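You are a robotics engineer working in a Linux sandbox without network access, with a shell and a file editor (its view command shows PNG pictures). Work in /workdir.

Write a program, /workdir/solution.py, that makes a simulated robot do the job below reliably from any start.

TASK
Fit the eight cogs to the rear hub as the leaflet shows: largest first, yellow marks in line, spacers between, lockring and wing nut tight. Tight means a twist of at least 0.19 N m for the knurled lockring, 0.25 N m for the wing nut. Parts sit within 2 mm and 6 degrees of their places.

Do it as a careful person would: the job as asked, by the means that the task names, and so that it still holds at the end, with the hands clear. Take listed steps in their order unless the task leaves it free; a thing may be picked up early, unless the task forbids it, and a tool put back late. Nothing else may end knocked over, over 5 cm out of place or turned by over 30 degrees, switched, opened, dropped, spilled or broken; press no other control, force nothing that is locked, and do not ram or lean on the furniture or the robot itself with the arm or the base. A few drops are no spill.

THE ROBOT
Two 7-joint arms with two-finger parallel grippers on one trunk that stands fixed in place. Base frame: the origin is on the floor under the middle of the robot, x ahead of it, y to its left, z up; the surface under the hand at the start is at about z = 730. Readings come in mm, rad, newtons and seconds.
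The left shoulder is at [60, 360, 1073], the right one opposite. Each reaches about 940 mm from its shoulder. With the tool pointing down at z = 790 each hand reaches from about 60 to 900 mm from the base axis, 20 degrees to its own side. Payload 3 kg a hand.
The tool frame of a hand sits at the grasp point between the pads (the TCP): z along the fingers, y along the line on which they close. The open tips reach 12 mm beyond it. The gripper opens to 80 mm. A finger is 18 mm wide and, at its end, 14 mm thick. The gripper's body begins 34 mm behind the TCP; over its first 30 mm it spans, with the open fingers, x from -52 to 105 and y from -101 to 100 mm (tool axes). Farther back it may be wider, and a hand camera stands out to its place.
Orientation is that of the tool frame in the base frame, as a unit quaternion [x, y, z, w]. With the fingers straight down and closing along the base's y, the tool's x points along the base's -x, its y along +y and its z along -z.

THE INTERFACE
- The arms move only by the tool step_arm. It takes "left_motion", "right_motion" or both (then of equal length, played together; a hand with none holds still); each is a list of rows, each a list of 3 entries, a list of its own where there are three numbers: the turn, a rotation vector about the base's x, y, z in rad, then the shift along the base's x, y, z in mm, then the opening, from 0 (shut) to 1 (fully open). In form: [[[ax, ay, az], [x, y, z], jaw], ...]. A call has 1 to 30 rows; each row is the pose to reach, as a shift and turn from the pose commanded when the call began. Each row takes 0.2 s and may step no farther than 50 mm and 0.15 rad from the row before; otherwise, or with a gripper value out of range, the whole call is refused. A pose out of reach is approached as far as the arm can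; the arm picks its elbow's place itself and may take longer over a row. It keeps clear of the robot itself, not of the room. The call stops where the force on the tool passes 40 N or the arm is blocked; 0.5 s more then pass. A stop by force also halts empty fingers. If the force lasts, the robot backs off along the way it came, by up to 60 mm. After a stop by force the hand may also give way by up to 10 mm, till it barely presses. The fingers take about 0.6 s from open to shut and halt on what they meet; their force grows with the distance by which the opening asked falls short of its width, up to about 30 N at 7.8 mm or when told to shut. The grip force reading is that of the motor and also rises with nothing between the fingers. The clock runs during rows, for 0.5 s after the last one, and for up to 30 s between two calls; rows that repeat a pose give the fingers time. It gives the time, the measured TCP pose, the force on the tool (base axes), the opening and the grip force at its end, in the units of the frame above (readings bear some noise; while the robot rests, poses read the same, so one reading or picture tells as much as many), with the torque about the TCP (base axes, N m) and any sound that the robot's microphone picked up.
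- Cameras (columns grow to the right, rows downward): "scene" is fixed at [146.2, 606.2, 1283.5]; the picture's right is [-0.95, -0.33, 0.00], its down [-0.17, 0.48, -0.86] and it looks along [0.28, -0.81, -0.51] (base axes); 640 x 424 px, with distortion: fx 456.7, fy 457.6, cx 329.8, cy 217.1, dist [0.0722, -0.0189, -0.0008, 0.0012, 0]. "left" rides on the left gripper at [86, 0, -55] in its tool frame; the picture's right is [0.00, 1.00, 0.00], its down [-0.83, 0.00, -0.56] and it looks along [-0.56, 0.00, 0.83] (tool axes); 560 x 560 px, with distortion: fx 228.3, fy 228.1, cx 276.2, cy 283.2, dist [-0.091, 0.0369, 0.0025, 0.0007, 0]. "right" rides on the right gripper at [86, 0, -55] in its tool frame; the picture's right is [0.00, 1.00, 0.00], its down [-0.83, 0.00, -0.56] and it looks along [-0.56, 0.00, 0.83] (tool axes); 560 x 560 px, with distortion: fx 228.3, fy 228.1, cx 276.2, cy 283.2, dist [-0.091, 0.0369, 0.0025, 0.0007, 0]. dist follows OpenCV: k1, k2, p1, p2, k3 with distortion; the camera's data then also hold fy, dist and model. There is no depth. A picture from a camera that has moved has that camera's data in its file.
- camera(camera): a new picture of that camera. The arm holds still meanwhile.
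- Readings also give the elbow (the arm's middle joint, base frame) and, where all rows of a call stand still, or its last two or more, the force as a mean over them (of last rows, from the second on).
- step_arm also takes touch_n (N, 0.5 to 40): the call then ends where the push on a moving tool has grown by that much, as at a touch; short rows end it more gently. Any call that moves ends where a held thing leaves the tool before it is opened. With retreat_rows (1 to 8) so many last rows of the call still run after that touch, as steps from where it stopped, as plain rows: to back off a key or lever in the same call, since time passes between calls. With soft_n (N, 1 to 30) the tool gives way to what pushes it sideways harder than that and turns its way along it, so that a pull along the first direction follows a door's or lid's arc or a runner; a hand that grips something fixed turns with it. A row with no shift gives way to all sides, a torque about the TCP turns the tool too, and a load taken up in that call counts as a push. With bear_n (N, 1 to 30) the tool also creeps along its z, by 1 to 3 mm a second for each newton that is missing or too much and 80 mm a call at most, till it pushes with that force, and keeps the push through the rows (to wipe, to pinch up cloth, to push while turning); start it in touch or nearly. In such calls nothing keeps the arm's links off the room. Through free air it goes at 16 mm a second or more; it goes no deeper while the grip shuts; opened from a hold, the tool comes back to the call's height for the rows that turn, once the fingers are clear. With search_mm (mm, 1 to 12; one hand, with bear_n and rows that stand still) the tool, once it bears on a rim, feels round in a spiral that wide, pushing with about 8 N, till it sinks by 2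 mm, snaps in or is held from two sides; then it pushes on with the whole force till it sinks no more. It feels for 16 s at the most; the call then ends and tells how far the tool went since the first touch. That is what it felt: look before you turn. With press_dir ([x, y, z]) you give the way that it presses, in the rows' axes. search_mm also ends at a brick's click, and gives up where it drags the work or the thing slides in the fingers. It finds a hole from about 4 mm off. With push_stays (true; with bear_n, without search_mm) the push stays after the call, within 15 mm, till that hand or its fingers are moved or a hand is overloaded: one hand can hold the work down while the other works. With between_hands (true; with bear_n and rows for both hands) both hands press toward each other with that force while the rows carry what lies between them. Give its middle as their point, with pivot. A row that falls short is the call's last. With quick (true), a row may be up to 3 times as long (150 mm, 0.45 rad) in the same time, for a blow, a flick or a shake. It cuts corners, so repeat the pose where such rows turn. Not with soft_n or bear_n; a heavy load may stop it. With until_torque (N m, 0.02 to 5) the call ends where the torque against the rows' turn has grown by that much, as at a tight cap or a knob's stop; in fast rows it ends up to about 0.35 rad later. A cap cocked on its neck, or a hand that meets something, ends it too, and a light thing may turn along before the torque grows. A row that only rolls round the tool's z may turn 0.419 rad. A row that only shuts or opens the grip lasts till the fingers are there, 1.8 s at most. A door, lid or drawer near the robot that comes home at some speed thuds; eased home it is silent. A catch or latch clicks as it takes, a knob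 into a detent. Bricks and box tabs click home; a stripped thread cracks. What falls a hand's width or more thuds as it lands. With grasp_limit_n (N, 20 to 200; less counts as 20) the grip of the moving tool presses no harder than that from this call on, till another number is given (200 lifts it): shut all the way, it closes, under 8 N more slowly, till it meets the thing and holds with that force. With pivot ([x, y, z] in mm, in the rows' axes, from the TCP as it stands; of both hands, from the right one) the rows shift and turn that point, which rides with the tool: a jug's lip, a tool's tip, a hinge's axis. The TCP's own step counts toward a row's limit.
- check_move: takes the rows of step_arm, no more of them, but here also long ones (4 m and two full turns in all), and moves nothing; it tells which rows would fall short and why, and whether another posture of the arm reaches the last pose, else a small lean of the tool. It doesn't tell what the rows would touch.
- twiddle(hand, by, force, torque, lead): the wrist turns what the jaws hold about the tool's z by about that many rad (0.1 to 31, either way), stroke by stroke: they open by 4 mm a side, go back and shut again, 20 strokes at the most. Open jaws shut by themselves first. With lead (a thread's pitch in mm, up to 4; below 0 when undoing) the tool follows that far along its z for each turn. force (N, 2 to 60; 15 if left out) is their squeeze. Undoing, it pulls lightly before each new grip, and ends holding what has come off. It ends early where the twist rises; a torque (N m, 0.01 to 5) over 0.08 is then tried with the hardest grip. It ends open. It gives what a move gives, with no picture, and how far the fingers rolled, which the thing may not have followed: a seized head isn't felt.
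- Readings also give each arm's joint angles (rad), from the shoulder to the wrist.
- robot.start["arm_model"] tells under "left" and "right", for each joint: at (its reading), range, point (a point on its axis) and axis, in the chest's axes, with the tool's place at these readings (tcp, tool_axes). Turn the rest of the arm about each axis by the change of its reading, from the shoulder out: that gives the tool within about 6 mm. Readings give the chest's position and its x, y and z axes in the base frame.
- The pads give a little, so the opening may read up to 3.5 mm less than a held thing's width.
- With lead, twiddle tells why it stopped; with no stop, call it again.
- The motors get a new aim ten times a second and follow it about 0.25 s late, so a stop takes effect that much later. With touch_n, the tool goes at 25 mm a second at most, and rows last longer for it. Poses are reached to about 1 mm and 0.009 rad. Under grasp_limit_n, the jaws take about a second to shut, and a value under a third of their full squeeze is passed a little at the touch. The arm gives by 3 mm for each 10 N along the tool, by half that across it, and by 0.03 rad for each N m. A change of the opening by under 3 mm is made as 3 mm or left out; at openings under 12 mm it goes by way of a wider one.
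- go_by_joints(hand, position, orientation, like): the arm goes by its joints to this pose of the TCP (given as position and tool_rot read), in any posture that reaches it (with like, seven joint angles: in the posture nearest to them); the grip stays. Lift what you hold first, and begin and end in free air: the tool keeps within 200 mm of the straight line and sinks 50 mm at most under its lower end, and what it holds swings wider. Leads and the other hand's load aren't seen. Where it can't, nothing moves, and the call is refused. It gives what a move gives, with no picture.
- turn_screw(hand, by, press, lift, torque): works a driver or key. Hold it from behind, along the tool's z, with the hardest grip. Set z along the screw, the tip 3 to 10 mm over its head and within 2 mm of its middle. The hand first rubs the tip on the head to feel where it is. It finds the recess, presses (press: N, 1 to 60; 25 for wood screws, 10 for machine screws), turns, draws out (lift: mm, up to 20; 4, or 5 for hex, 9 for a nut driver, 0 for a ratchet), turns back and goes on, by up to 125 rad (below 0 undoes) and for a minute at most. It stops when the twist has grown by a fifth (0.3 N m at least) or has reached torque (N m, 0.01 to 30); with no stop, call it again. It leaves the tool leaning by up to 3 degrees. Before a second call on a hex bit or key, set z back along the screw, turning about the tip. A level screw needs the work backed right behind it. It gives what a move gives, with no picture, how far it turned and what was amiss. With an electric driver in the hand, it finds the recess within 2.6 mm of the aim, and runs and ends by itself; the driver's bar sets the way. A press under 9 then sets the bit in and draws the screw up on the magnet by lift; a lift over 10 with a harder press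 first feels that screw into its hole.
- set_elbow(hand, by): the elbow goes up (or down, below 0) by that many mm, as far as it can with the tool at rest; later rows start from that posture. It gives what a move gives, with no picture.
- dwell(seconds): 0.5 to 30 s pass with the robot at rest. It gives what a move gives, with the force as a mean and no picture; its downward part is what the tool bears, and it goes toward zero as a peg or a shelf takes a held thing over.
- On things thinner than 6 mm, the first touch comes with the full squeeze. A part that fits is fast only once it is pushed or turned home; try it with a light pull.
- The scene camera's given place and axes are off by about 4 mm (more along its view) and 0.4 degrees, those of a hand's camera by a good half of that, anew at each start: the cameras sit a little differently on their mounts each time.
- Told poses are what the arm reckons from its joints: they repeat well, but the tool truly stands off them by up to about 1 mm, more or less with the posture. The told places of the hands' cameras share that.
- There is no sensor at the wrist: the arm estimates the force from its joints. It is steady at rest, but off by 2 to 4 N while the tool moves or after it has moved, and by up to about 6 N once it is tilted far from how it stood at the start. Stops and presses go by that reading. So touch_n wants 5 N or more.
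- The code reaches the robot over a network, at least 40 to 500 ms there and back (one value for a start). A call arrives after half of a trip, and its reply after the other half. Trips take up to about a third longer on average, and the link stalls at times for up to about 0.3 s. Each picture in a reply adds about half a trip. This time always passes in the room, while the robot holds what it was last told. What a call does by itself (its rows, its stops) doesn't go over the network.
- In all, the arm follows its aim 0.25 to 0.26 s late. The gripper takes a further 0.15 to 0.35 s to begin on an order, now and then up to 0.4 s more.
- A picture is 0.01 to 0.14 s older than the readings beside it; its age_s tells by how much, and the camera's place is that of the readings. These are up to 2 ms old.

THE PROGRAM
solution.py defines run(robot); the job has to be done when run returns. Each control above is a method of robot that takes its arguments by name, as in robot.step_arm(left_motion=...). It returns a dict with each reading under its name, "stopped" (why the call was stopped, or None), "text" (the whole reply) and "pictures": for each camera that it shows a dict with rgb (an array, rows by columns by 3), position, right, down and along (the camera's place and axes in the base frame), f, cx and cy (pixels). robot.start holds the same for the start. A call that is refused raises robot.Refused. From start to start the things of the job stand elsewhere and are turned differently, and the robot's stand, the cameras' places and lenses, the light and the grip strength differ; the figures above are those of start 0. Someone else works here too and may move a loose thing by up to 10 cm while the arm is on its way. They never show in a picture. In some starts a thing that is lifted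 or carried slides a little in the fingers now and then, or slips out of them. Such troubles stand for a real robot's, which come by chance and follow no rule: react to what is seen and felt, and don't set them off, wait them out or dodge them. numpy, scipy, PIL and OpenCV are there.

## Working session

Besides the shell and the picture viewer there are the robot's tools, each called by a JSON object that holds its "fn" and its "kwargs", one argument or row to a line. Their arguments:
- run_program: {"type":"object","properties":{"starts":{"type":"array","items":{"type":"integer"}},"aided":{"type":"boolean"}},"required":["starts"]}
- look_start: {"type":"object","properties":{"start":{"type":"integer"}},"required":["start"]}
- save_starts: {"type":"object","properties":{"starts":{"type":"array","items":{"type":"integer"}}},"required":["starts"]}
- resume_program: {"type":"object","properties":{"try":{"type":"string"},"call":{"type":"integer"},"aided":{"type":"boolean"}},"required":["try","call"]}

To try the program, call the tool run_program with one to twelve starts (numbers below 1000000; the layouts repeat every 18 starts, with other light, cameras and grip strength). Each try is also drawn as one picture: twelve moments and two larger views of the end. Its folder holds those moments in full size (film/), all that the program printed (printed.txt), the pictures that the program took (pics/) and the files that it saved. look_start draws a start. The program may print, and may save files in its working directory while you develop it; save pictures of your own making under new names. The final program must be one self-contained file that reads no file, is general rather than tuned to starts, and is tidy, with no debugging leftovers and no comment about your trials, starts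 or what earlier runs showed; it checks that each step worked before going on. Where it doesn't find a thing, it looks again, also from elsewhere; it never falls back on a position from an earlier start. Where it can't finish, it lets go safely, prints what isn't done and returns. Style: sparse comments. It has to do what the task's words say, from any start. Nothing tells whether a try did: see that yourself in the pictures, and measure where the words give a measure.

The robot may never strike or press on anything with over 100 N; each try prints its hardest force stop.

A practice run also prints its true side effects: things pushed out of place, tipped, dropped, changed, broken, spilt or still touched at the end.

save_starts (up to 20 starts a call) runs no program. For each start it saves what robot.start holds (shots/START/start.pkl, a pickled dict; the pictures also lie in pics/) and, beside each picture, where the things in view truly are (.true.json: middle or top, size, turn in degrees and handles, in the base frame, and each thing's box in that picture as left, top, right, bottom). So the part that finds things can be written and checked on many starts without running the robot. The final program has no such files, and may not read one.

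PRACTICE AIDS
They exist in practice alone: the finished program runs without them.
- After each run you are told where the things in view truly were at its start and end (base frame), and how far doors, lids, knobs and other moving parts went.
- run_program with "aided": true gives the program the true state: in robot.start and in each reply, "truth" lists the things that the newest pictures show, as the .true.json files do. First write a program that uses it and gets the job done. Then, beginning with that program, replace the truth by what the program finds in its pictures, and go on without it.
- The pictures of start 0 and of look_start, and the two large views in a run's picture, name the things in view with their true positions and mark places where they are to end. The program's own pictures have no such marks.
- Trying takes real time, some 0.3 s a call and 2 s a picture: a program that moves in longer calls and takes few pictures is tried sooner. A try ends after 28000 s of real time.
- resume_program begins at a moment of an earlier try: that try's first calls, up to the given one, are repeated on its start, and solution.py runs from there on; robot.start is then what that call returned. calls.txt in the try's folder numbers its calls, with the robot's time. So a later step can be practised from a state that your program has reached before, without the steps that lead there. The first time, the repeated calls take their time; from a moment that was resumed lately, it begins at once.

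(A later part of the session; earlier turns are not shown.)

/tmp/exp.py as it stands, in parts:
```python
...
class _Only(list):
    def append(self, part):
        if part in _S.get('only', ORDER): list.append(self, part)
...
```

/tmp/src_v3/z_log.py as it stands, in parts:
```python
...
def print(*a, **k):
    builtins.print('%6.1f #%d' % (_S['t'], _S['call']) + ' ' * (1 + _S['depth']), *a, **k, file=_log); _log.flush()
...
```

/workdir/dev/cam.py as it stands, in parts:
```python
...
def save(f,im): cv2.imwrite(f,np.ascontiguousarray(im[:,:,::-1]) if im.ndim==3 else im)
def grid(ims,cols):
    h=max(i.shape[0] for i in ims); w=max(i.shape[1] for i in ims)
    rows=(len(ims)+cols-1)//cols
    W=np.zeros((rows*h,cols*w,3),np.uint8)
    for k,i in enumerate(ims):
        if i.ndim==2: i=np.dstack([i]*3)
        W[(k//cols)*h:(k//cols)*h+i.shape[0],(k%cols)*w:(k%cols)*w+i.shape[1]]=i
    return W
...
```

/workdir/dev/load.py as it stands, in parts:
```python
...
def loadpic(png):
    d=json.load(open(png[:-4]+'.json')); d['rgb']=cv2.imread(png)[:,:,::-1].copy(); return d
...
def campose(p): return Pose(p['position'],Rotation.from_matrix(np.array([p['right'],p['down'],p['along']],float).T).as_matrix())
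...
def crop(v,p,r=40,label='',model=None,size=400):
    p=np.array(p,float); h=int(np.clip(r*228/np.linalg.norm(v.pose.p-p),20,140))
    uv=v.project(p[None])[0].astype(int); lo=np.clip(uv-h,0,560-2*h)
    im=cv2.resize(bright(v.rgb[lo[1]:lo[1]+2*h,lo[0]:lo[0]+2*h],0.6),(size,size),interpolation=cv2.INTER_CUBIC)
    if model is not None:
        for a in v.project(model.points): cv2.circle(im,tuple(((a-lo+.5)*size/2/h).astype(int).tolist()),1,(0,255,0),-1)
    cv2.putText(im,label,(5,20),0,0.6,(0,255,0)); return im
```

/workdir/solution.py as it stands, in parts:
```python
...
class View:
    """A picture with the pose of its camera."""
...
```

{"fn": "run_program", "kwargs": {
  "starts": [108,109,110,111,112,113,114,115,116,117,118,119]
}}

```text
start 108: the program ran to its end; ended at 1168 s after 578 calls; force stops 0; side effects: none; picture: runs/047_start108/film.png
truly, at the start (base frame, mm): twenty-one tooth cog middle [445.0, 50.0, 762.0], turned -80.0 degrees; cog spacer middle [550.0, -290.0, 756.0], turned -90.0 degrees; nineteen tooth cog middle [340.0, 145.0, 762.0], turned -115.0 degrees; cog spacer middle [550.0, -370.0, 756.0], turned -90.0 degrees; seventeen tooth cog middle [560.0, 50.0, 762.0], turned -60.0 degrees; cog spacer middle [550.0, -450.0, 756.0], turned -90.0 degrees; sixteen tooth cog middle [560.0, 155.0, 762.0], turned -105.0 degrees; cog spacer middle [475.0, -330.0, 756.0], turned -90.0 degrees; fifteen tooth cog middle [332.0, 35.0, 762.0], turned -90.0 degrees; cog spacer middle [475.0, -410.0, 756.0], turned -90.0 degrees; fourteen tooth cog middle [445.0, 160.0, 762.0], turned -70.0 degrees; cog spacer middle [475.0, -490.0, 756.0], turned -90.0 degrees; thirteen tooth cog middle [560.0, -45.0, 762.0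], turned -125.0 degrees; cog spacer middle [400.0, -290.0, 756.0], turned -90.0 degrees; twelve tooth cog middle [445.0, -53.0, 762.0], turned -75.0 degrees; axle sleeve middle [309.0, -126.0, 748.0], turned 16.0 degrees
truly, at the end (base frame, mm): twenty-one tooth cog middle [480.0, -165.0, 835.0], turned -90.0 degrees; nineteen tooth cog middle [480.0, -165.0, 839.0], turned -90.0 degrees; seventeen tooth cog middle [480.0, -165.0, 844.0], turned -91.0 degrees; sixteen tooth cog middle [480.0, -165.0, 849.0], turned -90.0 degrees; fifteen tooth cog middle [480.0, -165.0, 853.0], turned -91.0 degrees; fourteen tooth cog middle [480.0, -165.0, 858.0], turned -91.0 degrees; cog spacer middle [480.0, -165.0, 865.0], turned -150.0 degrees; thirteen tooth cog middle [480.0, -165.0, 862.0], turned -90.0 degrees; twelve tooth cog middle [480.0, -165.0, 867.0], turned -90.0 degrees; axle sleeve middle [480.0, -165.0, 881.0], turned 31.0 degrees; axle washer middle [481.0, -165.0, 891.0], turned -90.0 degrees; knurled lockring middle [480.0, -165.0, 872.0], turned -120.0 degrees; wing nut middle [480.0, -165.0, 904.0], turned -112.0 degrees; clamped rear hub middle [480.0, -165.0, 822.0], turned -90.0 degrees; hub board middle [450.0, -165.0, 747.0], turned -90.0 degrees; hub leaflet middle [761.0, -80.0, 863.0], turned -90.0 degrees
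lockring: tight at 0.27 N m
wing nut: tight at 0.56 N m
All parts are fitted.

start 109: the simulator could not run this start; take another

start 110: the program ran to its end; ended at 1128 s after 596 calls; force stops 0; side effects: none; picture: runs/047_start110/film.png
truly, at the start (base frame, mm): twenty-one tooth cog middle [445.0, 150.0, 762.0], turned -80.0 degrees; cog spacer middle [550.0, -190.0, 756.0], turned -90.0 degrees; nineteen tooth cog middle [340.0, 245.0, 762.0], turned -115.0 degrees; cog spacer middle [550.0, -270.0, 756.0], turned -90.0 degrees; seventeen tooth cog middle [560.0, 150.0, 762.0], turned -60.0 degrees; cog spacer middle [550.0, -350.0, 756.0], turned -90.0 degrees; sixteen tooth cog middle [560.0, 255.0, 762.0], turned -105.0 degrees; cog spacer middle [475.0, -230.0, 756.0], turned -90.0 degrees; fifteen tooth cog middle [332.0, 135.0, 762.0], turned -90.0 degrees; cog spacer middle [475.0, -310.0, 756.0], turned -90.0 degrees; fourteen tooth cog middle [445.0, 260.0, 762.0], turned -70.0 degrees; cog spacer middle [475.0, -390.0, 756.0], turned -90.0 degrees; thirteen tooth cog middle [560.0, 55.0, 762.0], turned -125.0 degrees; cog spacer middle [400.0, -190.0, 756.0], turned -90.0 degrees; twelve tooth cog middle [445.0, 47.0, 762.0], turned -75.0 degrees; axle sleeve middle [420.0, 200.0, 748.0], turned -85.0 degrees
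truly, at the end (base frame, mm): twenty-one tooth cog middle [479.0, -65.0, 835.0], turned -91.0 degrees; nineteen tooth cog middle [479.0, -65.0, 839.0], turned -91.0 degrees; seventeen tooth cog middle [479.0, -65.0, 844.0], turned -91.0 degrees; sixteen tooth cog middle [479.0, -65.0, 849.0], turned -91.0 degrees; fifteen tooth cog middle [479.0, -65.0, 853.0], turned -91.0 degrees; fourteen tooth cog middle [479.0, -65.0, 858.0], turned -91.0 degrees; cog spacer middle [479.0, -65.0, 865.0], turned -32.0 degrees; thirteen tooth cog middle [479.0, -65.0, 862.0], turned -91.0 degrees; twelve tooth cog middle [479.0, -65.0, 867.0], turned -91.0 degrees; axle sleeve middle [479.0, -65.0, 881.0], turned -101.0 degrees; axle washer middle [479.0, -65.0, 891.0], turned -168.0 degrees; knurled lockring middle [479.0, -65.0, 872.0], turned 83.0 degrees; wing nut middle [479.0, -65.0, 904.0], turned 71.0 degrees; clamped rear hub middle [479.0, -65.0, 822.0], turned -91.0 degrees; hub board middle [450.0, -65.0, 747.0], turned -90.0 degrees; hub leaflet middle [753.0, 9.0, 863.0], turned -91.0 degrees
lockring: tight at 0.44 N m
washer: the hub was not seen
wing nut: tight at 0.46 N m
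All parts are fitted.

start 111: the program ran to its end; ended at 1053 s after 578 calls; force stops 0; side effects: none; picture: runs/047_start111/film.png
truly, at the start (base frame, mm): twenty-one tooth cog middle [495.0, 200.0, 762.0], turned -80.0 degrees; cog spacer middle [600.0, -140.0, 756.0], turned -90.0 degrees; nineteen tooth cog middle [390.0, 295.0, 762.0], turned -115.0 degrees; cog spacer middle [600.0, -220.0, 756.0], turned -90.0 degrees; seventeen tooth cog middle [610.0, 200.0, 762.0], turned -60.0 degrees; cog spacer middle [600.0, -300.0, 756.0], turned -90.0 degrees; sixteen tooth cog middle [610.0, 305.0, 762.0], turned -105.0 degrees; cog spacer middle [525.0, -180.0, 756.0], turned -90.0 degrees; fifteen tooth cog middle [382.0, 185.0, 762.0], turned -90.0 degrees; cog spacer middle [525.0, -260.0, 756.0], turned -90.0 degrees; fourteen tooth cog middle [495.0, 310.0, 762.0], turned -70.0 degrees; cog spacer middle [525.0, -340.0, 756.0], turned -90.0 degrees; thirteen tooth cog middle [610.0, 105.0, 762.0], turned -125.0 degrees; cog spacer middle [450.0, -140.0, 756.0], turned -90.0 degrees; twelve tooth cog middle [495.0, 97.0, 762.0], turned -75.0 degrees; axle sleeve middle [653.0, -27.0, 748.0], turned 110.0 degrees
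truly, at the end (base frame, mm): twenty-one tooth cog middle [531.0, -15.0, 835.0], turned -91.0 degrees; nineteen tooth cog middle [531.0, -15.0, 839.0], turned -92.0 degrees; seventeen tooth cog middle [531.0, -15.0, 844.0], turned -91.0 degrees; cog spacer middle [531.0, -15.0, 860.0], turned -91.0 degrees; sixteen tooth cog middle [531.0, -14.0, 849.0], turned -91.0 degrees; fifteen tooth cog middle [531.0, -14.0, 853.0], turned -91.0 degrees; fourteen tooth cog middle [531.0, -14.0, 858.0], turned -91.0 degrees; cog spacer middle [531.0, -14.0, 865.0], turned -150.0 degrees; thirteen tooth cog middle [531.0, -14.0, 862.0], turned -91.0 degrees; twelve tooth cog middle [531.0, -14.0, 867.0], turned -91.0 degrees; axle sleeve middle [531.0, -14.0, 881.0], turned 78.0 degrees; axle washer middle [531.0, -14.0, 891.0], turned -91.0 degrees; knurled lockring middle [531.0, -14.0, 872.0], turned -163.0 degrees; wing nut middle [531.0, -14.0, 904.0], turned -121.0 degrees; clamped rear hub middle [531.0, -14.0, 822.0], turned -91.0 degrees; hub board middle [500.0, -15.0, 747.0], turned -90.0 degrees
lockring: tight at 0.34 N m
wing nut: tight at 0.66 N m
All parts are fitted.

start 112: the program ran to its end; ended at 1090 s after 609 calls; force stops 0; side effects: none; picture: runs/047_start112/film.png
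truly, at the start (base frame, mm): twenty-one tooth cog middle [445.0, 150.0, 762.0], turned -80.0 degrees; cog spacer middle [550.0, -190.0, 756.0], turned -90.0 degrees; nineteen tooth cog middle [340.0, 245.0, 762.0], turned -115.0 degrees; cog spacer middle [550.0, -270.0, 756.0], turned -90.0 degrees; seventeen tooth cog middle [560.0, 150.0, 762.0], turned -60.0 degrees; cog spacer middle [550.0, -350.0, 756.0], turned -90.0 degrees; sixteen tooth cog middle [560.0, 255.0, 762.0], turned -105.0 degrees; cog spacer middle [475.0, -230.0, 756.0], turned -90.0 degrees; fifteen tooth cog middle [332.0, 135.0, 762.0], turned -90.0 degrees; cog spacer middle [475.0, -310.0, 756.0], turned -90.0 degrees; fourteen tooth cog middle [445.0, 260.0, 762.0], turned -70.0 degrees; cog spacer middle [475.0, -390.0, 756.0], turned -90.0 degrees; thirteen tooth cog middle [560.0, 55.0, 762.0], turned -125.0 degrees; cog spacer middle [400.0, -190.0, 756.0], turned -90.0 degrees; twelve tooth cog middle [445.0, 47.0, 762.0], turned -75.0 degrees; axle sleeve middle [265.0, -247.0, 739.0], turned 88.0 degrees
truly, at the end (base frame, mm): twenty-one tooth cog middle [479.0, -65.0, 835.0], turned -90.0 degrees; nineteen tooth cog middle [479.0, -65.0, 839.0], turned -90.0 degrees; seventeen tooth cog middle [479.0, -65.0, 844.0], turned -90.0 degrees; sixteen tooth cog middle [479.0, -65.0, 849.0], turned -90.0 degrees; fifteen tooth cog middle [479.0, -65.0, 853.0], turned -90.0 degrees; fourteen tooth cog middle [479.0, -65.0, 858.0], turned -90.0 degrees; cog spacer middle [479.0, -65.0, 865.0], turned -33.0 degrees; thirteen tooth cog middle [479.0, -65.0, 862.0], turned -90.0 degrees; twelve tooth cog middle [479.0, -65.0, 867.0], turned -90.0 degrees; axle sleeve middle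 [480.0, -65.0, 881.0], turned 106.0 degrees; axle washer middle [479.0, -65.0, 891.0], turned -91.0 degrees; knurled lockring middle [479.0, -65.0, 872.0], turned -87.0 degrees; wing nut middle [479.0, -65.0, 904.0], turned -123.0 degrees; hub leaflet middle [755.0, 94.0, 863.0], turned -94.0 degrees; clamped rear hub middle [479.0, -65.0, 822.0], turned -90.0 degrees; hub board middle [450.0, -65.0, 747.0], turned -90.0 degrees
lockring: tight at 0.34 N m
wing nut: tight at 0.76 N m
All parts are fitted.

start 113: the program ran to its end; ended at 1193 s after 576 calls; force stops 0; side effects: none; picture: runs/047_start113/film.png
truly, at the start (base frame, mm): twenty-one tooth cog middle [445.0, 50.0, 762.0], turned -80.0 degrees; cog spacer middle [550.0, -290.0, 756.0], turned -90.0 degrees; nineteen tooth cog middle [340.0, 145.0, 762.0], turned -115.0 degrees; cog spacer middle [550.0, -370.0, 756.0], turned -90.0 degrees; seventeen tooth cog middle [560.0, 50.0, 762.0], turned -60.0 degrees; cog spacer middle [550.0, -450.0, 756.0], turned -90.0 degrees; sixteen tooth cog middle [560.0, 155.0, 762.0], turned -105.0 degrees; cog spacer middle [475.0, -330.0, 756.0], turned -90.0 degrees; fifteen tooth cog middle [332.0, 35.0, 762.0], turned -90.0 degrees; cog spacer middle [475.0, -410.0, 756.0], turned -90.0 degrees; fourteen tooth cog middle [445.0, 160.0, 762.0], turned -70.0 degrees; cog spacer middle [475.0, -490.0, 756.0], turned -90.0 degrees; thirteen tooth cog middle [560.0, -45.0, 762.0], turned -125.0 degrees; cog spacer middle [400.0, -290.0, 756.0], turned -90.0 degrees; twelve tooth cog middle [445.0, -53.0, 762.0], turned -75.0 degrees; axle sleeve middle [578.0, -242.0, 748.0], turned 41.0 degrees
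truly, at the end (base frame, mm): twenty-one tooth cog middle [481.0, -164.0, 835.0], turned -90.0 degrees; nineteen tooth cog middle [481.0, -164.0, 839.0], turned -90.0 degrees; seventeen tooth cog middle [481.0, -164.0, 844.0], turned -90.0 degrees; sixteen tooth cog middle [481.0, -164.0, 849.0], turned -90.0 degrees; fifteen tooth cog middle [481.0, -164.0, 853.0], turned -91.0 degrees; fourteen tooth cog middle [481.0, -164.0, 858.0], turned -90.0 degrees; cog spacer middle [481.0, -164.0, 865.0], turned -31.0 degrees; thirteen tooth cog middle [481.0, -164.0, 862.0], turned -90.0 degrees; twelve tooth cog middle [481.0, -164.0, 867.0], turned -90.0 degrees; axle sleeve middle [481.0, -164.0, 881.0], turned 40.0 degrees; axle washer middle [481.0, -164.0, 891.0], turned -91.0 degrees; knurled lockring middle [481.0, -164.0, 872.0], turned 78.0 degrees; wing nut middle [481.0, -164.0, 904.0], turned -102.0 degrees; clamped rear hub middle [481.0, -164.0, 822.0], turned -90.0 degrees; hub board middle [450.0, -165.0, 747.0], turned -90.0 degrees
lockring: tight at 0.48 N m
wing nut: tight at 0.41 N m
All parts are fitted.

start 114: the program ran to its end; ended at 1178 s after 572 calls; force stops 0; side effects: none; picture: runs/047_start114/film.png
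truly, at the start (base frame, mm): twenty-one tooth cog middle [545.0, 100.0, 762.0], turned -80.0 degrees; cog spacer middle [650.0, -240.0, 756.0], turned -90.0 degrees; nineteen tooth cog middle [440.0, 195.0, 762.0], turned -115.0 degrees; cog spacer middle [650.0, -320.0, 756.0], turned -90.0 degrees; seventeen tooth cog middle [660.0, 100.0, 762.0], turned -60.0 degrees; cog spacer middle [650.0, -400.0, 756.0], turned -90.0 degrees; sixteen tooth cog middle [660.0, 205.0, 762.0], turned -105.0 degrees; cog spacer middle [575.0, -280.0, 756.0], turned -90.0 degrees; fifteen tooth cog middle [432.0, 85.0, 762.0], turned -90.0 degrees; cog spacer middle [575.0, -360.0, 756.0], turned -90.0 degrees; fourteen tooth cog middle [545.0, 210.0, 762.0], turned -70.0 degrees; cog spacer middle [575.0, -440.0, 756.0], turned -90.0 degrees; thirteen tooth cog middle [660.0, 5.0, 762.0], turned -125.0 degrees; cog spacer middle [500.0, -240.0, 756.0], turned -90.0 degrees; twelve tooth cog middle [545.0, -3.0, 762.0], turned -75.0 degrees; axle sleeve middle [695.0, -82.0, 748.0], turned -22.0 degrees
truly, at the end (base frame, mm): twenty-one tooth cog middle [579.0, -115.0, 835.0], turned -90.0 degrees; nineteen tooth cog middle [579.0, -115.0, 839.0], turned -91.0 degrees; seventeen tooth cog middle [579.0, -115.0, 844.0], turned -90.0 degrees; sixteen tooth cog middle [579.0, -115.0, 849.0], turned -90.0 degrees; fifteen tooth cog middle [579.0, -115.0, 853.0], turned -91.0 degrees; fourteen tooth cog middle [579.0, -115.0, 858.0], turned -90.0 degrees; cog spacer middle [579.0, -115.0, 865.0], turned -32.0 degrees; thirteen tooth cog middle [579.0, -115.0, 862.0], turned -90.0 degrees; twelve tooth cog middle [579.0, -115.0, 867.0], turned -90.0 degrees; axle sleeve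 middle [580.0, -115.0, 881.0], turned -70.0 degrees; axle washer middle [580.0, -115.0, 891.0], turned -91.0 degrees; knurled lockring middle [579.0, -115.0, 872.0], turned 77.0 degrees; wing nut middle [579.0, -115.0, 904.0], turned 149.0 degrees; clamped rear hub middle [579.0, -115.0, 822.0], turned -90.0 degrees; hub board middle [550.0, -115.0, 747.0], turned -90.0 degrees
lockring: tight at 0.56 N m
wing nut: tight at 0.77 N m
All parts are fitted.

start 115: the program ran to its end; ended at 1071 s after 584 calls; force stops 0; side effects: none; picture: runs/047_start115/film.png
truly, at the start (base frame, mm): twenty-one tooth cog middle [545.0, 200.0, 762.0], turned -80.0 degrees; cog spacer middle [650.0, -140.0, 756.0], turned -90.0 degrees; nineteen tooth cog middle [440.0, 295.0, 762.0], turned -115.0 degrees; cog spacer middle [650.0, -220.0, 756.0], turned -90.0 degrees; seventeen tooth cog middle [660.0, 200.0, 762.0], turned -60.0 degrees; cog spacer middle [650.0, -300.0, 756.0], turned -90.0 degrees; sixteen tooth cog middle [660.0, 305.0, 762.0], turned -105.0 degrees; cog spacer middle [575.0, -180.0, 756.0], turned -90.0 degrees; fifteen tooth cog middle [432.0, 185.0, 762.0], turned -90.0 degrees; cog spacer middle [575.0, -260.0, 756.0], turned -90.0 degrees; fourteen tooth cog middle [545.0, 310.0, 762.0], turned -70.0 degrees; cog spacer middle [575.0, -340.0, 756.0], turned -90.0 degrees; thirteen tooth cog middle [660.0, 105.0, 762.0], turned -125.0 degrees; cog spacer middle [500.0, -140.0, 756.0], turned -90.0 degrees; twelve tooth cog middle [545.0, 97.0, 762.0], turned -75.0 degrees; axle sleeve middle [658.0, -40.0, 748.0], turned -79.0 degrees
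truly, at the end (base frame, mm): twenty-one tooth cog middle [579.0, -15.0, 835.0], turned -90.0 degrees; nineteen tooth cog middle [579.0, -15.0, 839.0], turned -91.0 degrees; seventeen tooth cog middle [579.0, -15.0, 844.0], turned -90.0 degrees; sixteen tooth cog middle [579.0, -14.0, 849.0], turned -90.0 degrees; fifteen tooth cog middle [579.0, -14.0, 853.0], turned -90.0 degrees; fourteen tooth cog middle [579.0, -14.0, 858.0], turned -90.0 degrees; cog spacer middle [579.0, -14.0, 865.0], turned -30.0 degrees; thirteen tooth cog middle [579.0, -14.0, 862.0], turned -90.0 degrees; twelve tooth cog middle [579.0, -14.0, 867.0], turned -90.0 degrees; axle sleeve middle [580.0, -14.0, 881.0], turned -110.0 degrees; axle washer middle [580.0, -14.0, 891.0], turned -91.0 degrees; knurled lockring middle [579.0, -15.0, 872.0], turned -75.0 degrees; wing nut middle [579.0, -15.0, 904.0], turned -119.0 degrees; clamped rear hub middle [579.0, -15.0, 822.0], turned -90.0 degrees; hub board middle [550.0, -15.0, 747.0], turned -90.0 degrees
lockring: tight at 0.23 N m
wing nut: tight at 0.74 N m
All parts are fitted.

start 116: the program ran to its end; ended at 1081 s after 575 calls; force stops 0; side effects: none; picture: runs/047_start116/film.png
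truly, at the start (base frame, mm): twenty-one tooth cog middle [445.0, 150.0, 762.0], turned -80.0 degrees; cog spacer middle [550.0, -190.0, 756.0], turned -90.0 degrees; nineteen tooth cog middle [340.0, 245.0, 762.0], turned -115.0 degrees; cog spacer middle [550.0, -270.0, 756.0], turned -90.0 degrees; seventeen tooth cog middle [560.0, 150.0, 762.0], turned -60.0 degrees; cog spacer middle [550.0, -350.0, 756.0], turned -90.0 degrees; sixteen tooth cog middle [560.0, 255.0, 762.0], turned -105.0 degrees; cog spacer middle [475.0, -230.0, 756.0], turned -90.0 degrees; fifteen tooth cog middle [332.0, 135.0, 762.0], turned -90.0 degrees; cog spacer middle [475.0, -310.0, 756.0], turned -90.0 degrees; fourteen tooth cog middle [445.0, 260.0, 762.0], turned -70.0 degrees; cog spacer middle [475.0, -390.0, 756.0], turned -90.0 degrees; thirteen tooth cog middle [560.0, 55.0, 762.0], turned -125.0 degrees; cog spacer middle [400.0, -190.0, 756.0], turned -90.0 degrees; twelve tooth cog middle [445.0, 47.0, 762.0], turned -75.0 degrees; axle sleeve middle [491.0, 113.0, 748.0], turned -179.0 degrees
truly, at the end (base frame, mm): twenty-one tooth cog middle [479.0, -66.0, 835.0], turned -91.0 degrees; nineteen tooth cog middle [479.0, -66.0, 839.0], turned -91.0 degrees; seventeen tooth cog middle [479.0, -66.0, 844.0], turned -91.0 degrees; sixteen tooth cog middle [479.0, -66.0, 849.0], turned -91.0 degrees; fifteen tooth cog middle [479.0, -66.0, 853.0], turned -91.0 degrees; fourteen tooth cog middle [479.0, -66.0, 858.0], turned -91.0 degrees; cog spacer middle [479.0, -66.0, 865.0], turned -32.0 degrees; thirteen tooth cog middle [479.0, -66.0, 862.0], turned -91.0 degrees; twelve tooth cog middle [479.0, -66.0, 867.0], turned -91.0 degrees; axle sleeve middle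 [479.0, -66.0, 881.0], turned 166.0 degrees; axle washer middle [479.0, -66.0, 891.0], turned -91.0 degrees; knurled lockring middle [479.0, -66.0, 872.0], turned -104.0 degrees; wing nut middle [479.0, -66.0, 904.0], turned -119.0 degrees; clamped rear hub middle [479.0, -66.0, 822.0], turned -91.0 degrees; hub board middle [450.0, -65.0, 747.0], turned -90.0 degrees; hub leaflet middle [792.0, 46.0, 863.0], turned -101.0 degrees
lockring: tight at 0.50 N m
wing nut: tight at 0.79 N m
All parts are fitted.

start 117: the program ran to its end; ended at 1283 s after 584 calls; force stops 0; side effects: none; picture: runs/047_start117/film.png
truly, at the start (base frame, mm): twenty-one tooth cog middle [445.0, 150.0, 762.0], turned -80.0 degrees; cog spacer middle [550.0, -190.0, 756.0], turned -90.0 degrees; nineteen tooth cog middle [340.0, 245.0, 762.0], turned -115.0 degrees; cog spacer middle [550.0, -270.0, 756.0], turned -90.0 degrees; seventeen tooth cog middle [560.0, 150.0, 762.0], turned -60.0 degrees; cog spacer middle [550.0, -350.0, 756.0], turned -90.0 degrees; sixteen tooth cog middle [560.0, 255.0, 762.0], turned -105.0 degrees; cog spacer middle [475.0, -230.0, 756.0], turned -90.0 degrees; fifteen tooth cog middle [332.0, 135.0, 762.0], turned -90.0 degrees; cog spacer middle [475.0, -310.0, 756.0], turned -90.0 degrees; fourteen tooth cog middle [445.0, 260.0, 762.0], turned -70.0 degrees; cog spacer middle [475.0, -390.0, 756.0], turned -90.0 degrees; thirteen tooth cog middle [560.0, 55.0, 762.0], turned -125.0 degrees; cog spacer middle [400.0, -190.0, 756.0], turned -90.0 degrees; twelve tooth cog middle [445.0, 47.0, 762.0], turned -75.0 degrees; axle sleeve middle [318.0, -201.0, 748.0], turned 1.0 degrees
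truly, at the end (base frame, mm): twenty-one tooth cog middle [480.0, -66.0, 835.0], turned -91.0 degrees; nineteen tooth cog middle [480.0, -66.0, 839.0], turned -90.0 degrees; seventeen tooth cog middle [480.0, -65.0, 844.0], turned -90.0 degrees; cog spacer middle [480.0, -66.0, 860.0], turned -91.0 degrees; sixteen tooth cog middle [480.0, -66.0, 849.0], turned -90.0 degrees; fifteen tooth cog middle [480.0, -66.0, 853.0], turned -90.0 degrees; fourteen tooth cog middle [480.0, -66.0, 858.0], turned -90.0 degrees; cog spacer middle [480.0, -66.0, 865.0], turned -31.0 degrees; thirteen tooth cog middle [480.0, -66.0, 862.0], turned -90.0 degrees; twelve tooth cog middle [480.0, -66.0, 867.0], turned -90.0 degrees; axle sleeve middle [480.0, -65.0, 881.0], turned -13.0 degrees; axle washer middle [480.0, -65.0, 891.0], turned -90.0 degrees; knurled lockring middle [480.0, -65.0, 872.0], turned -83.0 degrees; wing nut middle [480.0, -65.0, 904.0], turned -115.0 degrees; clamped rear hub middle [480.0, -65.0, 822.0], turned -90.0 degrees; hub board middle [450.0, -65.0, 747.0], turned -90.0 degrees
lockring: tight at 0.34 N m
wing nut: tight at 0.70 N m
All parts are fitted.

start 118: the program ran to its end; ended at 1269 s after 588 calls; force stops 1, the hardest at 40 N; side effects: none; picture: runs/047_start118/film.png
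truly, at the start (base frame, mm): twenty-one tooth cog middle [445.0, 150.0, 762.0], turned -80.0 degrees; cog spacer middle [550.0, -190.0, 756.0], turned -90.0 degrees; nineteen tooth cog middle [340.0, 245.0, 762.0], turned -115.0 degrees; cog spacer middle [550.0, -270.0, 756.0], turned -90.0 degrees; seventeen tooth cog middle [560.0, 150.0, 762.0], turned -60.0 degrees; cog spacer middle [550.0, -350.0, 756.0], turned -90.0 degrees; sixteen tooth cog middle [560.0, 255.0, 762.0], turned -105.0 degrees; cog spacer middle [475.0, -230.0, 756.0], turned -90.0 degrees; fifteen tooth cog middle [332.0, 135.0, 762.0], turned -90.0 degrees; cog spacer middle [475.0, -310.0, 756.0], turned -90.0 degrees; fourteen tooth cog middle [445.0, 260.0, 762.0], turned -70.0 degrees; cog spacer middle [475.0, -390.0, 756.0], turned -90.0 degrees; thirteen tooth cog middle [560.0, 55.0, 762.0], turned -125.0 degrees; cog spacer middle [400.0, -190.0, 756.0], turned -90.0 degrees; twelve tooth cog middle [445.0, 47.0, 762.0], turned -75.0 degrees; axle sleeve middle [559.0, -31.0, 748.0], turned 22.0 degrees
truly, at the end (base frame, mm): twenty-one tooth cog middle [480.0, -64.0, 835.0], turned -91.0 degrees; nineteen tooth cog middle [480.0, -64.0, 839.0], turned -91.0 degrees; seventeen tooth cog middle [480.0, -64.0, 844.0], turned -91.0 degrees; cog spacer middle [480.0, -64.0, 860.0], turned -93.0 degrees; sixteen tooth cog middle [480.0, -64.0, 849.0], turned -90.0 degrees; fifteen tooth cog middle [480.0, -64.0, 853.0], turned -90.0 degrees; fourteen tooth cog middle [480.0, -64.0, 858.0], turned -90.0 degrees; cog spacer middle [480.0, -64.0, 865.0], turned -33.0 degrees; thirteen tooth cog middle [480.0, -64.0, 862.0], turned -90.0 degrees; twelve tooth cog middle [480.0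, -64.0, 867.0], turned -90.0 degrees; axle sleeve middle [480.0, -64.0, 881.0], turned -39.0 degrees; axle washer middle [481.0, -64.0, 891.0], turned -105.0 degrees; knurled lockring middle [480.0, -64.0, 872.0], turned 57.0 degrees; wing nut middle [480.0, -64.0, 904.0], turned -36.0 degrees; clamped rear hub middle [480.0, -64.0, 822.0], turned -91.0 degrees; hub leaflet middle [777.0, 52.0, 863.0], turned -93.0 degrees
lockring: tight at 0.55 N m
wing nut: tight at 0.81 N m
All parts are fitted.

start 119: the program ran to its end; ended at 1200 s after 577 calls; force stops 0; side effects: none; picture: runs/047_start119/film.png
truly, at the start (base frame, mm): twenty-one tooth cog middle [445.0, 150.0, 762.0], turned -80.0 degrees; cog spacer middle [550.0, -190.0, 756.0], turned -90.0 degrees; nineteen tooth cog middle [340.0, 245.0, 762.0], turned -115.0 degrees; cog spacer middle [550.0, -270.0, 756.0], turned -90.0 degrees; seventeen tooth cog middle [560.0, 150.0, 762.0], turned -60.0 degrees; cog spacer middle [550.0, -350.0, 756.0], turned -90.0 degrees; sixteen tooth cog middle [560.0, 255.0, 762.0], turned -105.0 degrees; cog spacer middle [475.0, -230.0, 756.0], turned -90.0 degrees; fifteen tooth cog middle [332.0, 135.0, 762.0], turned -90.0 degrees; cog spacer middle [475.0, -310.0, 756.0], turned -90.0 degrees; fourteen tooth cog middle [445.0, 260.0, 762.0], turned -70.0 degrees; cog spacer middle [475.0, -390.0, 756.0], turned -90.0 degrees; thirteen tooth cog middle [560.0, 55.0, 762.0], turned -125.0 degrees; cog spacer middle [400.0, -190.0, 756.0], turned -90.0 degrees; twelve tooth cog middle [445.0, 47.0, 762.0], turned -75.0 degrees; axle sleeve middle [485.0, 240.0, 748.0], turned -100.0 degrees
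truly, at the end (base frame, mm): twenty-one tooth cog middle [479.0, -65.0, 835.0], turned -90.0 degrees; nineteen tooth cog middle [479.0, -65.0, 839.0], turned -90.0 degrees; seventeen tooth cog middle [479.0, -65.0, 844.0], turned -90.0 degrees; sixteen tooth cog middle [479.0, -65.0, 849.0], turned -91.0 degrees; fifteen tooth cog middle [479.0, -65.0, 853.0], turned -91.0 degrees; fourteen tooth cog middle [479.0, -65.0, 858.0], turned -90.0 degrees; cog spacer middle [479.0, -65.0, 865.0], turned -29.0 degrees; thirteen tooth cog middle [479.0, -65.0, 862.0], turned -91.0 degrees; twelve tooth cog middle [479.0, -65.0, 867.0], turned -90.0 degrees; axle sleeve middle [480.0, -65.0, 881.0], turned -101.0 degrees; axle washer middle [479.0, -64.0, 891.0], turned -91.0 degrees; knurled lockring middle [480.0, -65.0, 872.0], turned -90.0 degrees; wing nut middle [480.0, -65.0, 904.0], turned -126.0 degrees; clamped rear hub middle [480.0, -65.0, 822.0], turned -90.0 degrees; hub leaflet middle [772.0, 75.0, 863.0], turned -102.0 degrees; hub board middle [450.0, -65.0, 747.0], turned -90.0 degrees
lockring: tight at 0.28 N m
wing nut: tight at 0.80 N m
All parts are fitted.
```

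```bash
cd /workdir; ls runs/047_start118 runs/047_start109 2>&1 | head -30; for s in 110 118 115; do echo == $s; cat runs/047_start$s/printed.txt; done; grep -n -i "force\|stop" runs/047_start118/calls.txt | head; tail -5 runs/047_start118/calls.txt
```

```text
runs/047_start109:
pics
printed.txt
solution.py

runs/047_start118:
calls.txt
film
film.png
pics
printed.txt
solution.py
== 110
lockring: tight at 0.44 N m
washer: the hub was not seen
wing nut: tight at 0.46 N m
All parts are fitted.
== 118
lockring: tight at 0.55 N m
wing nut: tight at 0.81 N m
All parts are fitted.
== 115
lockring: tight at 0.23 N m
wing nut: tight at 0.74 N m
All parts are fitted.
584 1259.5 s step_arm
585 1260.9 s step_arm
586 1262.1 s step_arm
587 1265.5 s step_arm
588 1269.0 s step_arm
```

View /workdir/runs/047_start118/film.png

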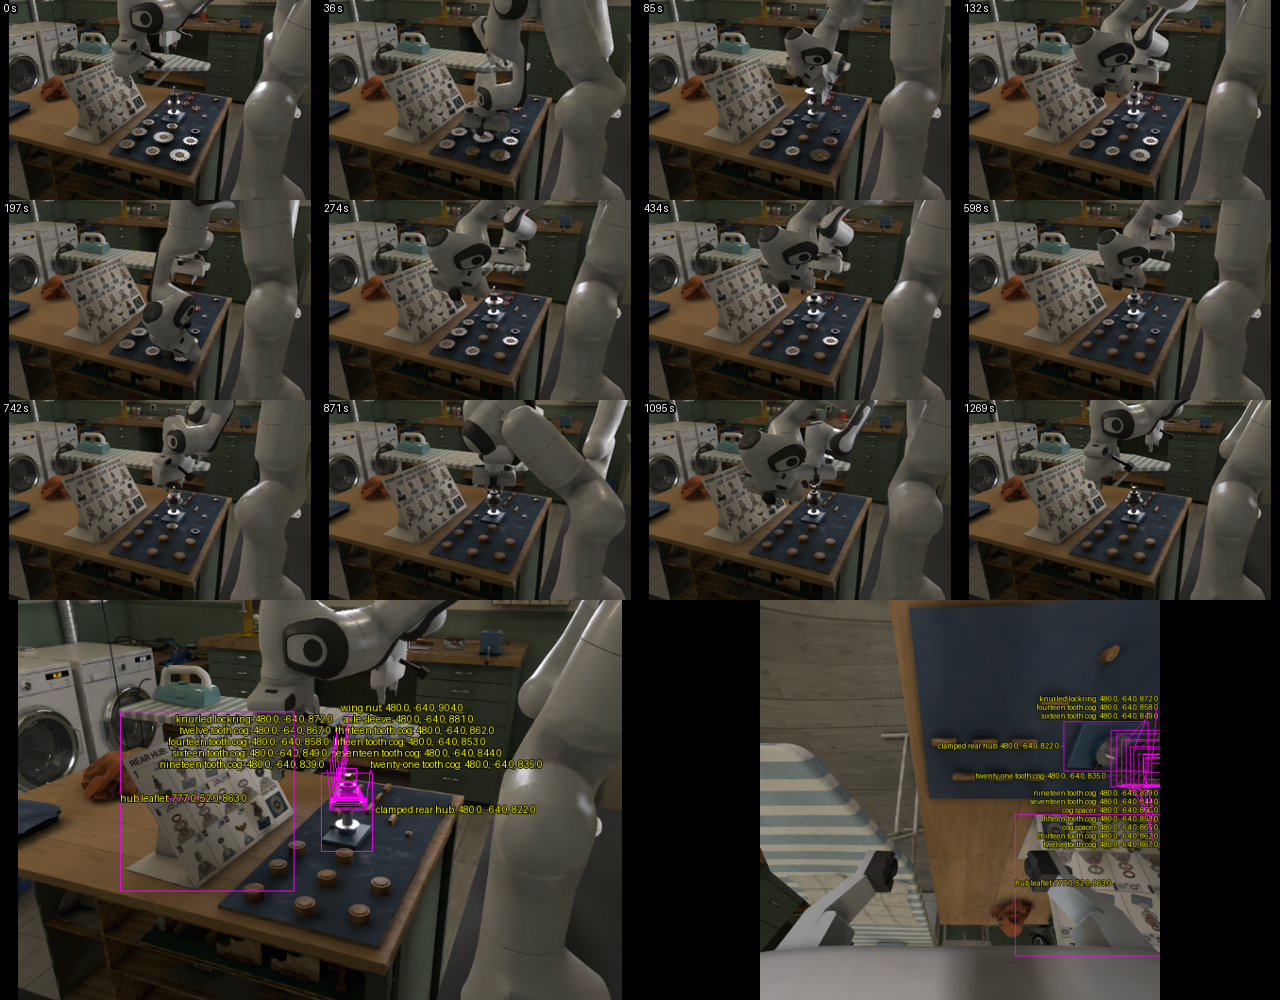

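```bash
cd /workdir; cat > /tmp/a.py <<'E'
import sys; sys.path.insert(0,'/workdir/dev')
from load import *
H={108:(480,-165),110:(479,-65),111:(531,-15),112:(479,-65),113:(481,-164),114:(579,-115),115:(579,-15),116:(479,-66),117:(480,-65),118:(480,-64),119:(479,-65)}
ims=[]
for s,h in H.items():
    fs=sorted(glob.glob(f'runs/047_start{s}/pics/*.png'),key=lambda f:int(os.path.basename(f).split('_')[0]))
    pic=loadpic(fs[-1]); v=View(pic,campose(pic))
    ims.append(crop(v,(*h,868),75,str(s)))
    print(s,len(fs),os.path.basename(fs[-1]))
ims.append(np.zeros_like(ims[0]))
save('/tmp/o.png',grid(ims,4))
E
python3 /tmp/a.py; cmp solution.py runs/047_start118/solution.py && echo same; cat runs/047_start109/printed.txt | head; awk '{d=$2-p; p=$2; if (d>9) printf "%s:%.0fs(%s) ", $1, d, $4}' runs/047_start118/calls.txt; echo; grep -nE "open\(|pickle|json|truth|import os" solution.py
```

```text
108 88 628_right.png
110 90 645_right.png
111 88 626_right.png
112 98 660_right.png
113 88 626_right.png
114 88 621_right.png
115 88 632_right.png
116 88 624_right.png
117 88 638_right.png
118 88 641_right.png
119 88 628_right.png
same
47:14s(step_arm) 83:11s(step_arm) 182:11s(step_arm) 205:10s(step_arm) 229:13s(step_arm) 253:16s(step_arm) 374:11s(step_arm) 419:12s(step_arm) 479:20s(step_arm) 565:9s(step_arm) 
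```

View /tmp/o.png

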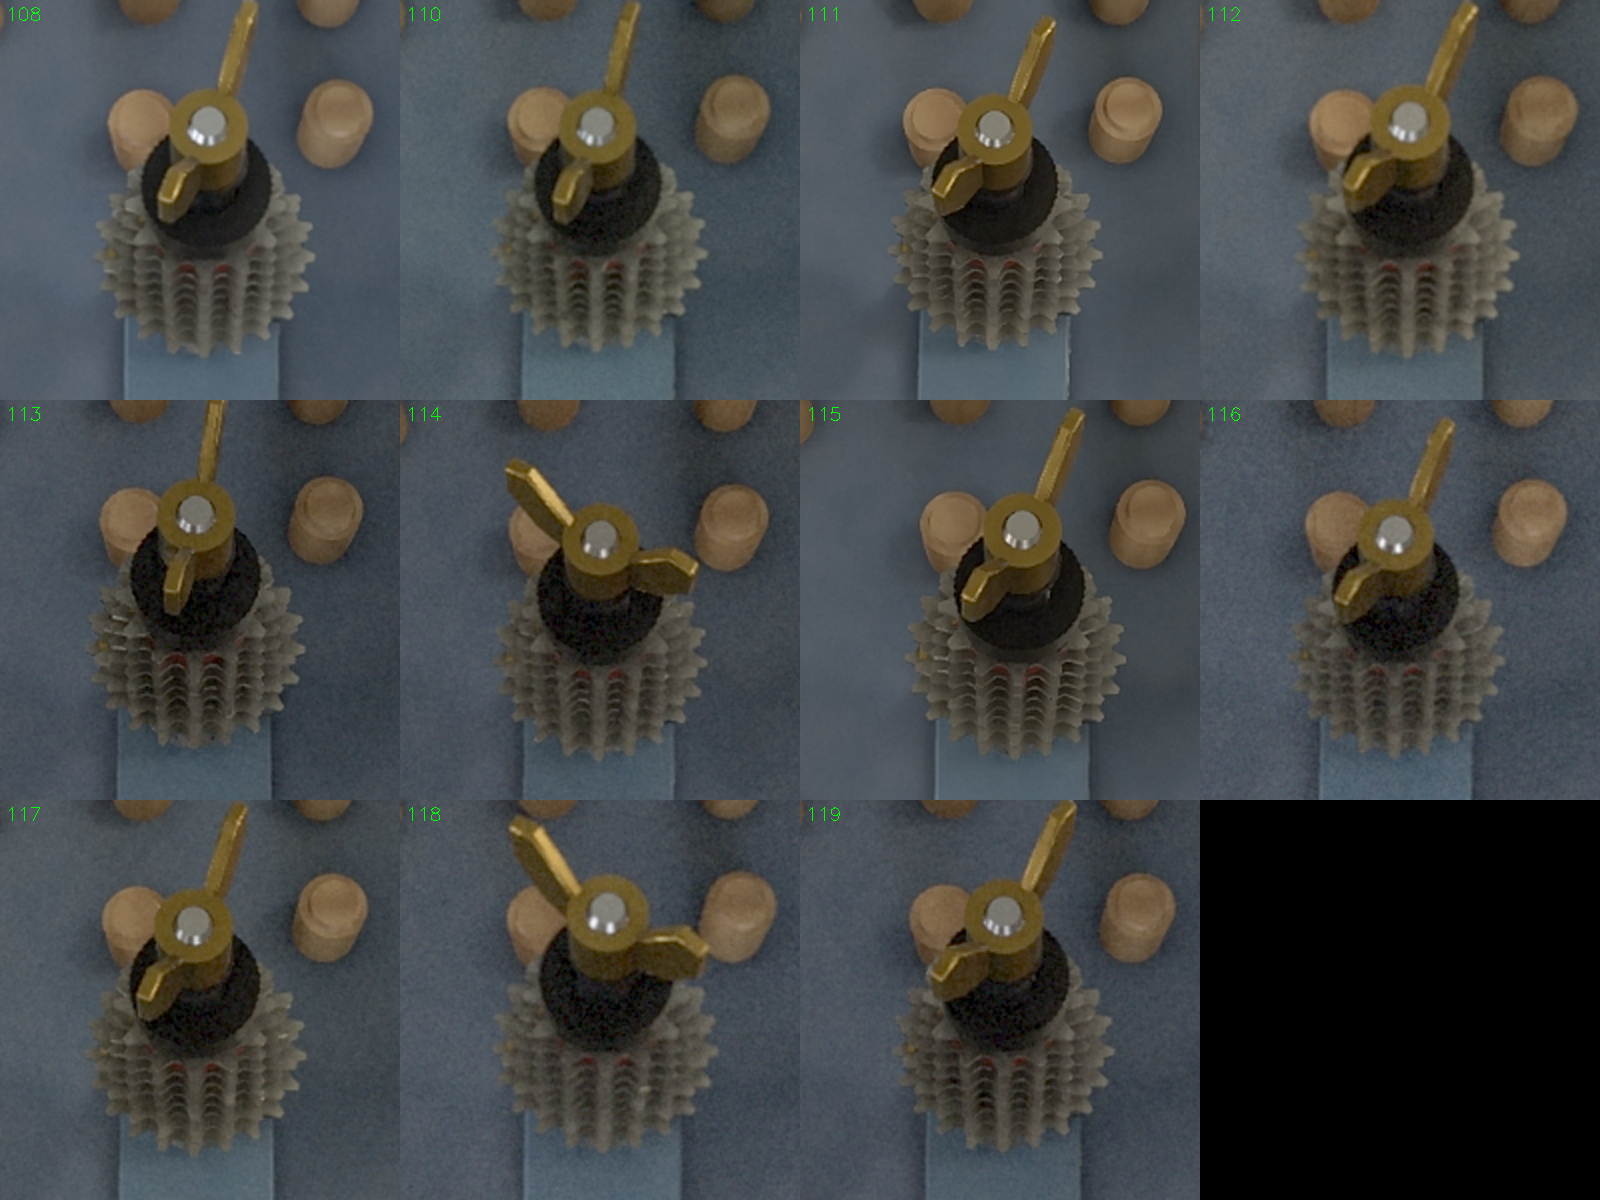

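```bash
cd /workdir; cat /tmp/off.py; ls runs | grep -E "^(030|035|037|043)" | tr '\n' ' '; ls runs/037_start102; for r in 030 035 037; do dev/ev $r 2>/dev/null | cut -c1-150; done | head -60
```

```text
exec(open('/workdir/dev/load.py').read())
import time
CASES=[(0,104,14),(0,288,12),(1,105,14),(1,206,15),(11,144,13),(11,305,12),(13,191,14),(16,106,12),(3,105,15),(5,104,14),(5,234,16),(5,337,15),(6,216,12),(6,252,12),(7,330,12),(8,243,12)]
class R: pass
for n,call,teeth in CASES:
    L=looks(f'044_start{n}'); calls=sorted(L); i=calls.index(call)
    part=[c for c in COGS if c.teeth==teeth][0]
    r=R(); r.start=pickle.load(open(f'/workdir/shots/{n}/start.pkl','rb'))
    j=Job(r); j.hub=L[call]['hubpose']; j.mounted=[COGS[0]]
    log=open(f'/workdir/runs/044_start{n}/log.txt').read()
    line=[l for l in log.split('\n') if '< take_stock' in l][0]
    import re
    for t,x,y in re.findall(r'(\d\d)g:\S+?\((\S+) (\S+) 762\)',line):
        c=[c for c in COGS if c.teeth==int(t)][0]; p=Pose([float(x),float(y),762]); j.supports+=c.support(p)
        if c.teeth<teeth: j.places[c]=p
    j.mat=((200,750),(-550,450)); j.leaflet=(np.array([-600,600]),np.array([900,900]))
    m=re.search(r'#%d +< take_stock.*%dg:\S+?\((\S+) (\S+) (\S+)\)'%(call,teeth),log); p=np.array([float(v) for v in m.groups()])
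    V=[viewof(L[c]) for c in calls[i-1:i+1]]
    S=[s for s in sightings(V,part,around(p,40),True) if np.linalg.norm(s[1].p-p)<6]
    if not S: print(n,call,'none'); continue
    q,pose=max(S,key=lambda s:s[0])
    t=time.time(); g=j.choose(part,pose,[]); t=time.time()-t
    print(n,call,teeth,'q%.2f'%q,(pose.p-j.hub.p*[1,1,0]).round(),'lean %.0f to %.0f'%(lean(pose.R),heading(pose.R[:,2])),'->',g and (g.arm.side,g.choice[1:],'yaw %.0f lean %.0f'%(lean_and_yaw(g.tool.R)[1],lean(g.tool.R@DOWN)),'gap %.1f'%g.gaps(j.solids(part),j.leaflet).min()),'%.1fs'%t)
030_start72 030_start73 030_start74 030_start75 030_start76 030_start77 030_start78 030_start79 030_start80 030_start81 030_start82 030_start83 035_start84 035_start85 035_start86 035_start87 035_start88 035_start89 035_start90 035_start91 035_start92 035_start93 035_start94 035_start97 037_start100 037_start101 037_start102 037_start103 037_start104 037_start105 037_start106 037_start107 037_start95 037_start96 037_start98 037_start99 043_start105 calls.txt
film
film.png
log.txt
looks.pkl
pics
printed.txt
solution.py
--- 030_start72
16.6 #14 ========= 21T real 33
26.5 #17 pin 21T 0.92 P(445.5 50.4 762.0 y-170.0 l0.0) true []
26.5 #17 < approach Grip(left 445.5 50.4 753.2 y-80.0 t0.0 ((0, -8.8), 36))
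85.4 #46 < deep_enough True P(479.7 -165.4 842.9 y-179.4 l3.1)
99.2 #56 CHECK 21T 0.83 dz 12.4 []
111.3 #65 CHECK 21T 0.78 dz -0.1 []
111.3 #65 ========= spacer 1 real 206
115.6 #69 pin spacer 1 0.80 P(550.4 -289.5 756.5 y-88.0 l0.0) true []
115.6 #69 < approach Grip(right 550.4 -291.0 764.0 y-88.0 t34.0 ((34, 7.5), 0))
138.9 #80 < deep_enough True P(480.2 -164.0 843.5 y-90.3 l0.4)
144.5 #86 CHECK spacer 1 0.73 dz 1.4 []
144.5 #86 ========= 19T real 281
148.1 #89 pin 19T 0.91 P(340.1 145.1 762.0 y154.8 l0.0) true []
148.1 #89 < approach Grip(left 341.0 146.3 769.5 y54.8 t34.0 ((34, 7.5), 22))
175.9 #104 < deep_enough True P(480.1 -164.8 843.9 y-179.9 l0.3)
181.3 #110 CHECK 19T 0.69 dz 0.5 []
181.3 #110 ========= spacer 2 real 381
186.9 #115 pin spacer 2 0.83 P(400.0 -289.5 756.5 y-89.0 l0.0) true []
186.9 #115 < approach Grip(right 400.0 -290.9 764.0 y-89.0 t34.0 ((34, 7.5), 0))
211.9 #128 < deep_enough True P(480.4 -164.0 848.1 y-90.2 l0.1)
217.7 #134 CHECK spacer 2 0.66 dz 3.6 []
217.7 #134 ========= 17T real 482
220.7 #137 pin 17T 0.89 P(560.3 50.0 762.0 y-150.2 l0.0) true []
220.7 #137 < approach Grip(left 560.3 51.4 769.5 y89.8 t34.0 ((34, 7.5), 0))
246.3 #151 < deep_enough True P(480.2 -164.6 847.2 y179.5 l0.2)
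252.6 #157 CHECK 17T 0.47 dz 0.7 []
252.6 #157 ========= spacer 3 real 602
255.7 #160 pin spacer 3 0.81 P(474.9 -331.3 756.5 y-87.8 l0.0) true []
255.7 #160 < approach Grip(right 474.9 -332.7 764.0 y-87.8 t34.0 ((34, 7.5), 0))
283.0 #174 < deep_enough True P(480.3 -165.0 852.8 y-90.5 l0.5)
288.8 #180 CHECK spacer 3 0.75 dz 0.6 []
288.8 #180 ========= 16T real 765
292.1 #183 pin 16T 0.89 P(560.0 154.8 762.0 y164.9 l0.0) true []
292.1 #183 < approach Grip(left 560.6 156.1 769.5 y64.9 t34.0 ((34, 7.5), 0))
316.9 #197 < deep_enough True P(480.1 -165.0 852.8 y179.8 l0.5)
322.5 #203 CHECK 16T 0.59 dz 0.6 []
322.5 #203 ========= spacer 4 real 901
325.5 #206 pin spacer 4 0.83 P(550.2 -369.6 756.5 y90.8 l0.0) true []
325.5 #206 < approach Grip(right 550.2 -371.0 764.0 y-89.2 t34.0 ((34, 7.5), 0))
349.9 #220 < deep_enough True P(479.9 -164.8 857.4 y89.9 l0.2)
355.5 #226 CHECK spacer 4 0.73 dz 0.9 []
355.5 #226 ========= 15T real 1012
358.8 #229 pin 15T 0.83 P(332.5 34.9 762.0 y179.8 l0.0) true []
358.8 #229 < approach Grip(left 332.8 36.3 769.5 y79.8 t34.0 ((34, 7.5), 0))
384.6 #243 < deep_enough True P(480.2 -164.7 857.4 y-180.0 l0.4)
390.5 #249 CHECK 15T 0.53 dz 1.0 []
390.5 #249 ========= spacer 5 real 1142
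393.7 #252 pin spacer 5 0.85 P(475.4 -409.7 756.5 y-88.5 l0.0) true []
393.7 #252 < approach Grip(right 475.5 -411.1 764.0 y-88.5 t34.0 ((34, 7.5), 0))
418.4 #266 < deep_enough True P(480.5 -164.1 862.0 y-90.4 l0.2)
424.2 #272 CHECK spacer 5 0.65 dz 2.9 []
424.2 #272 ========= 14T real 1297
427.4 #275 pin 14T 0.86 P(445.2 160.1 762.0 y-160.2 l0.0) true []
427.4 #275 < approach Grip(left 444.9 161.5 769.5 y99.8 t34.0 ((34, 7.5), 0))
450.5 #288 < deep_enough True P(480.5 -164.8 862.2 y-179.9 l0.3)
456.3 #294 CHECK 14T 0.54 dz 0.5 []
456.3 #294 ========= spacer 6 real 1500
459.7 #297 pin spacer 6 0.88 P(550.4 -449.6 756.5 y-90.0 l0.0) true []
459.7 #297 < approach Grip(right 550.4 -451.0 764.0 y-90.0 t34.0 ((34, 7.5), 0))
```

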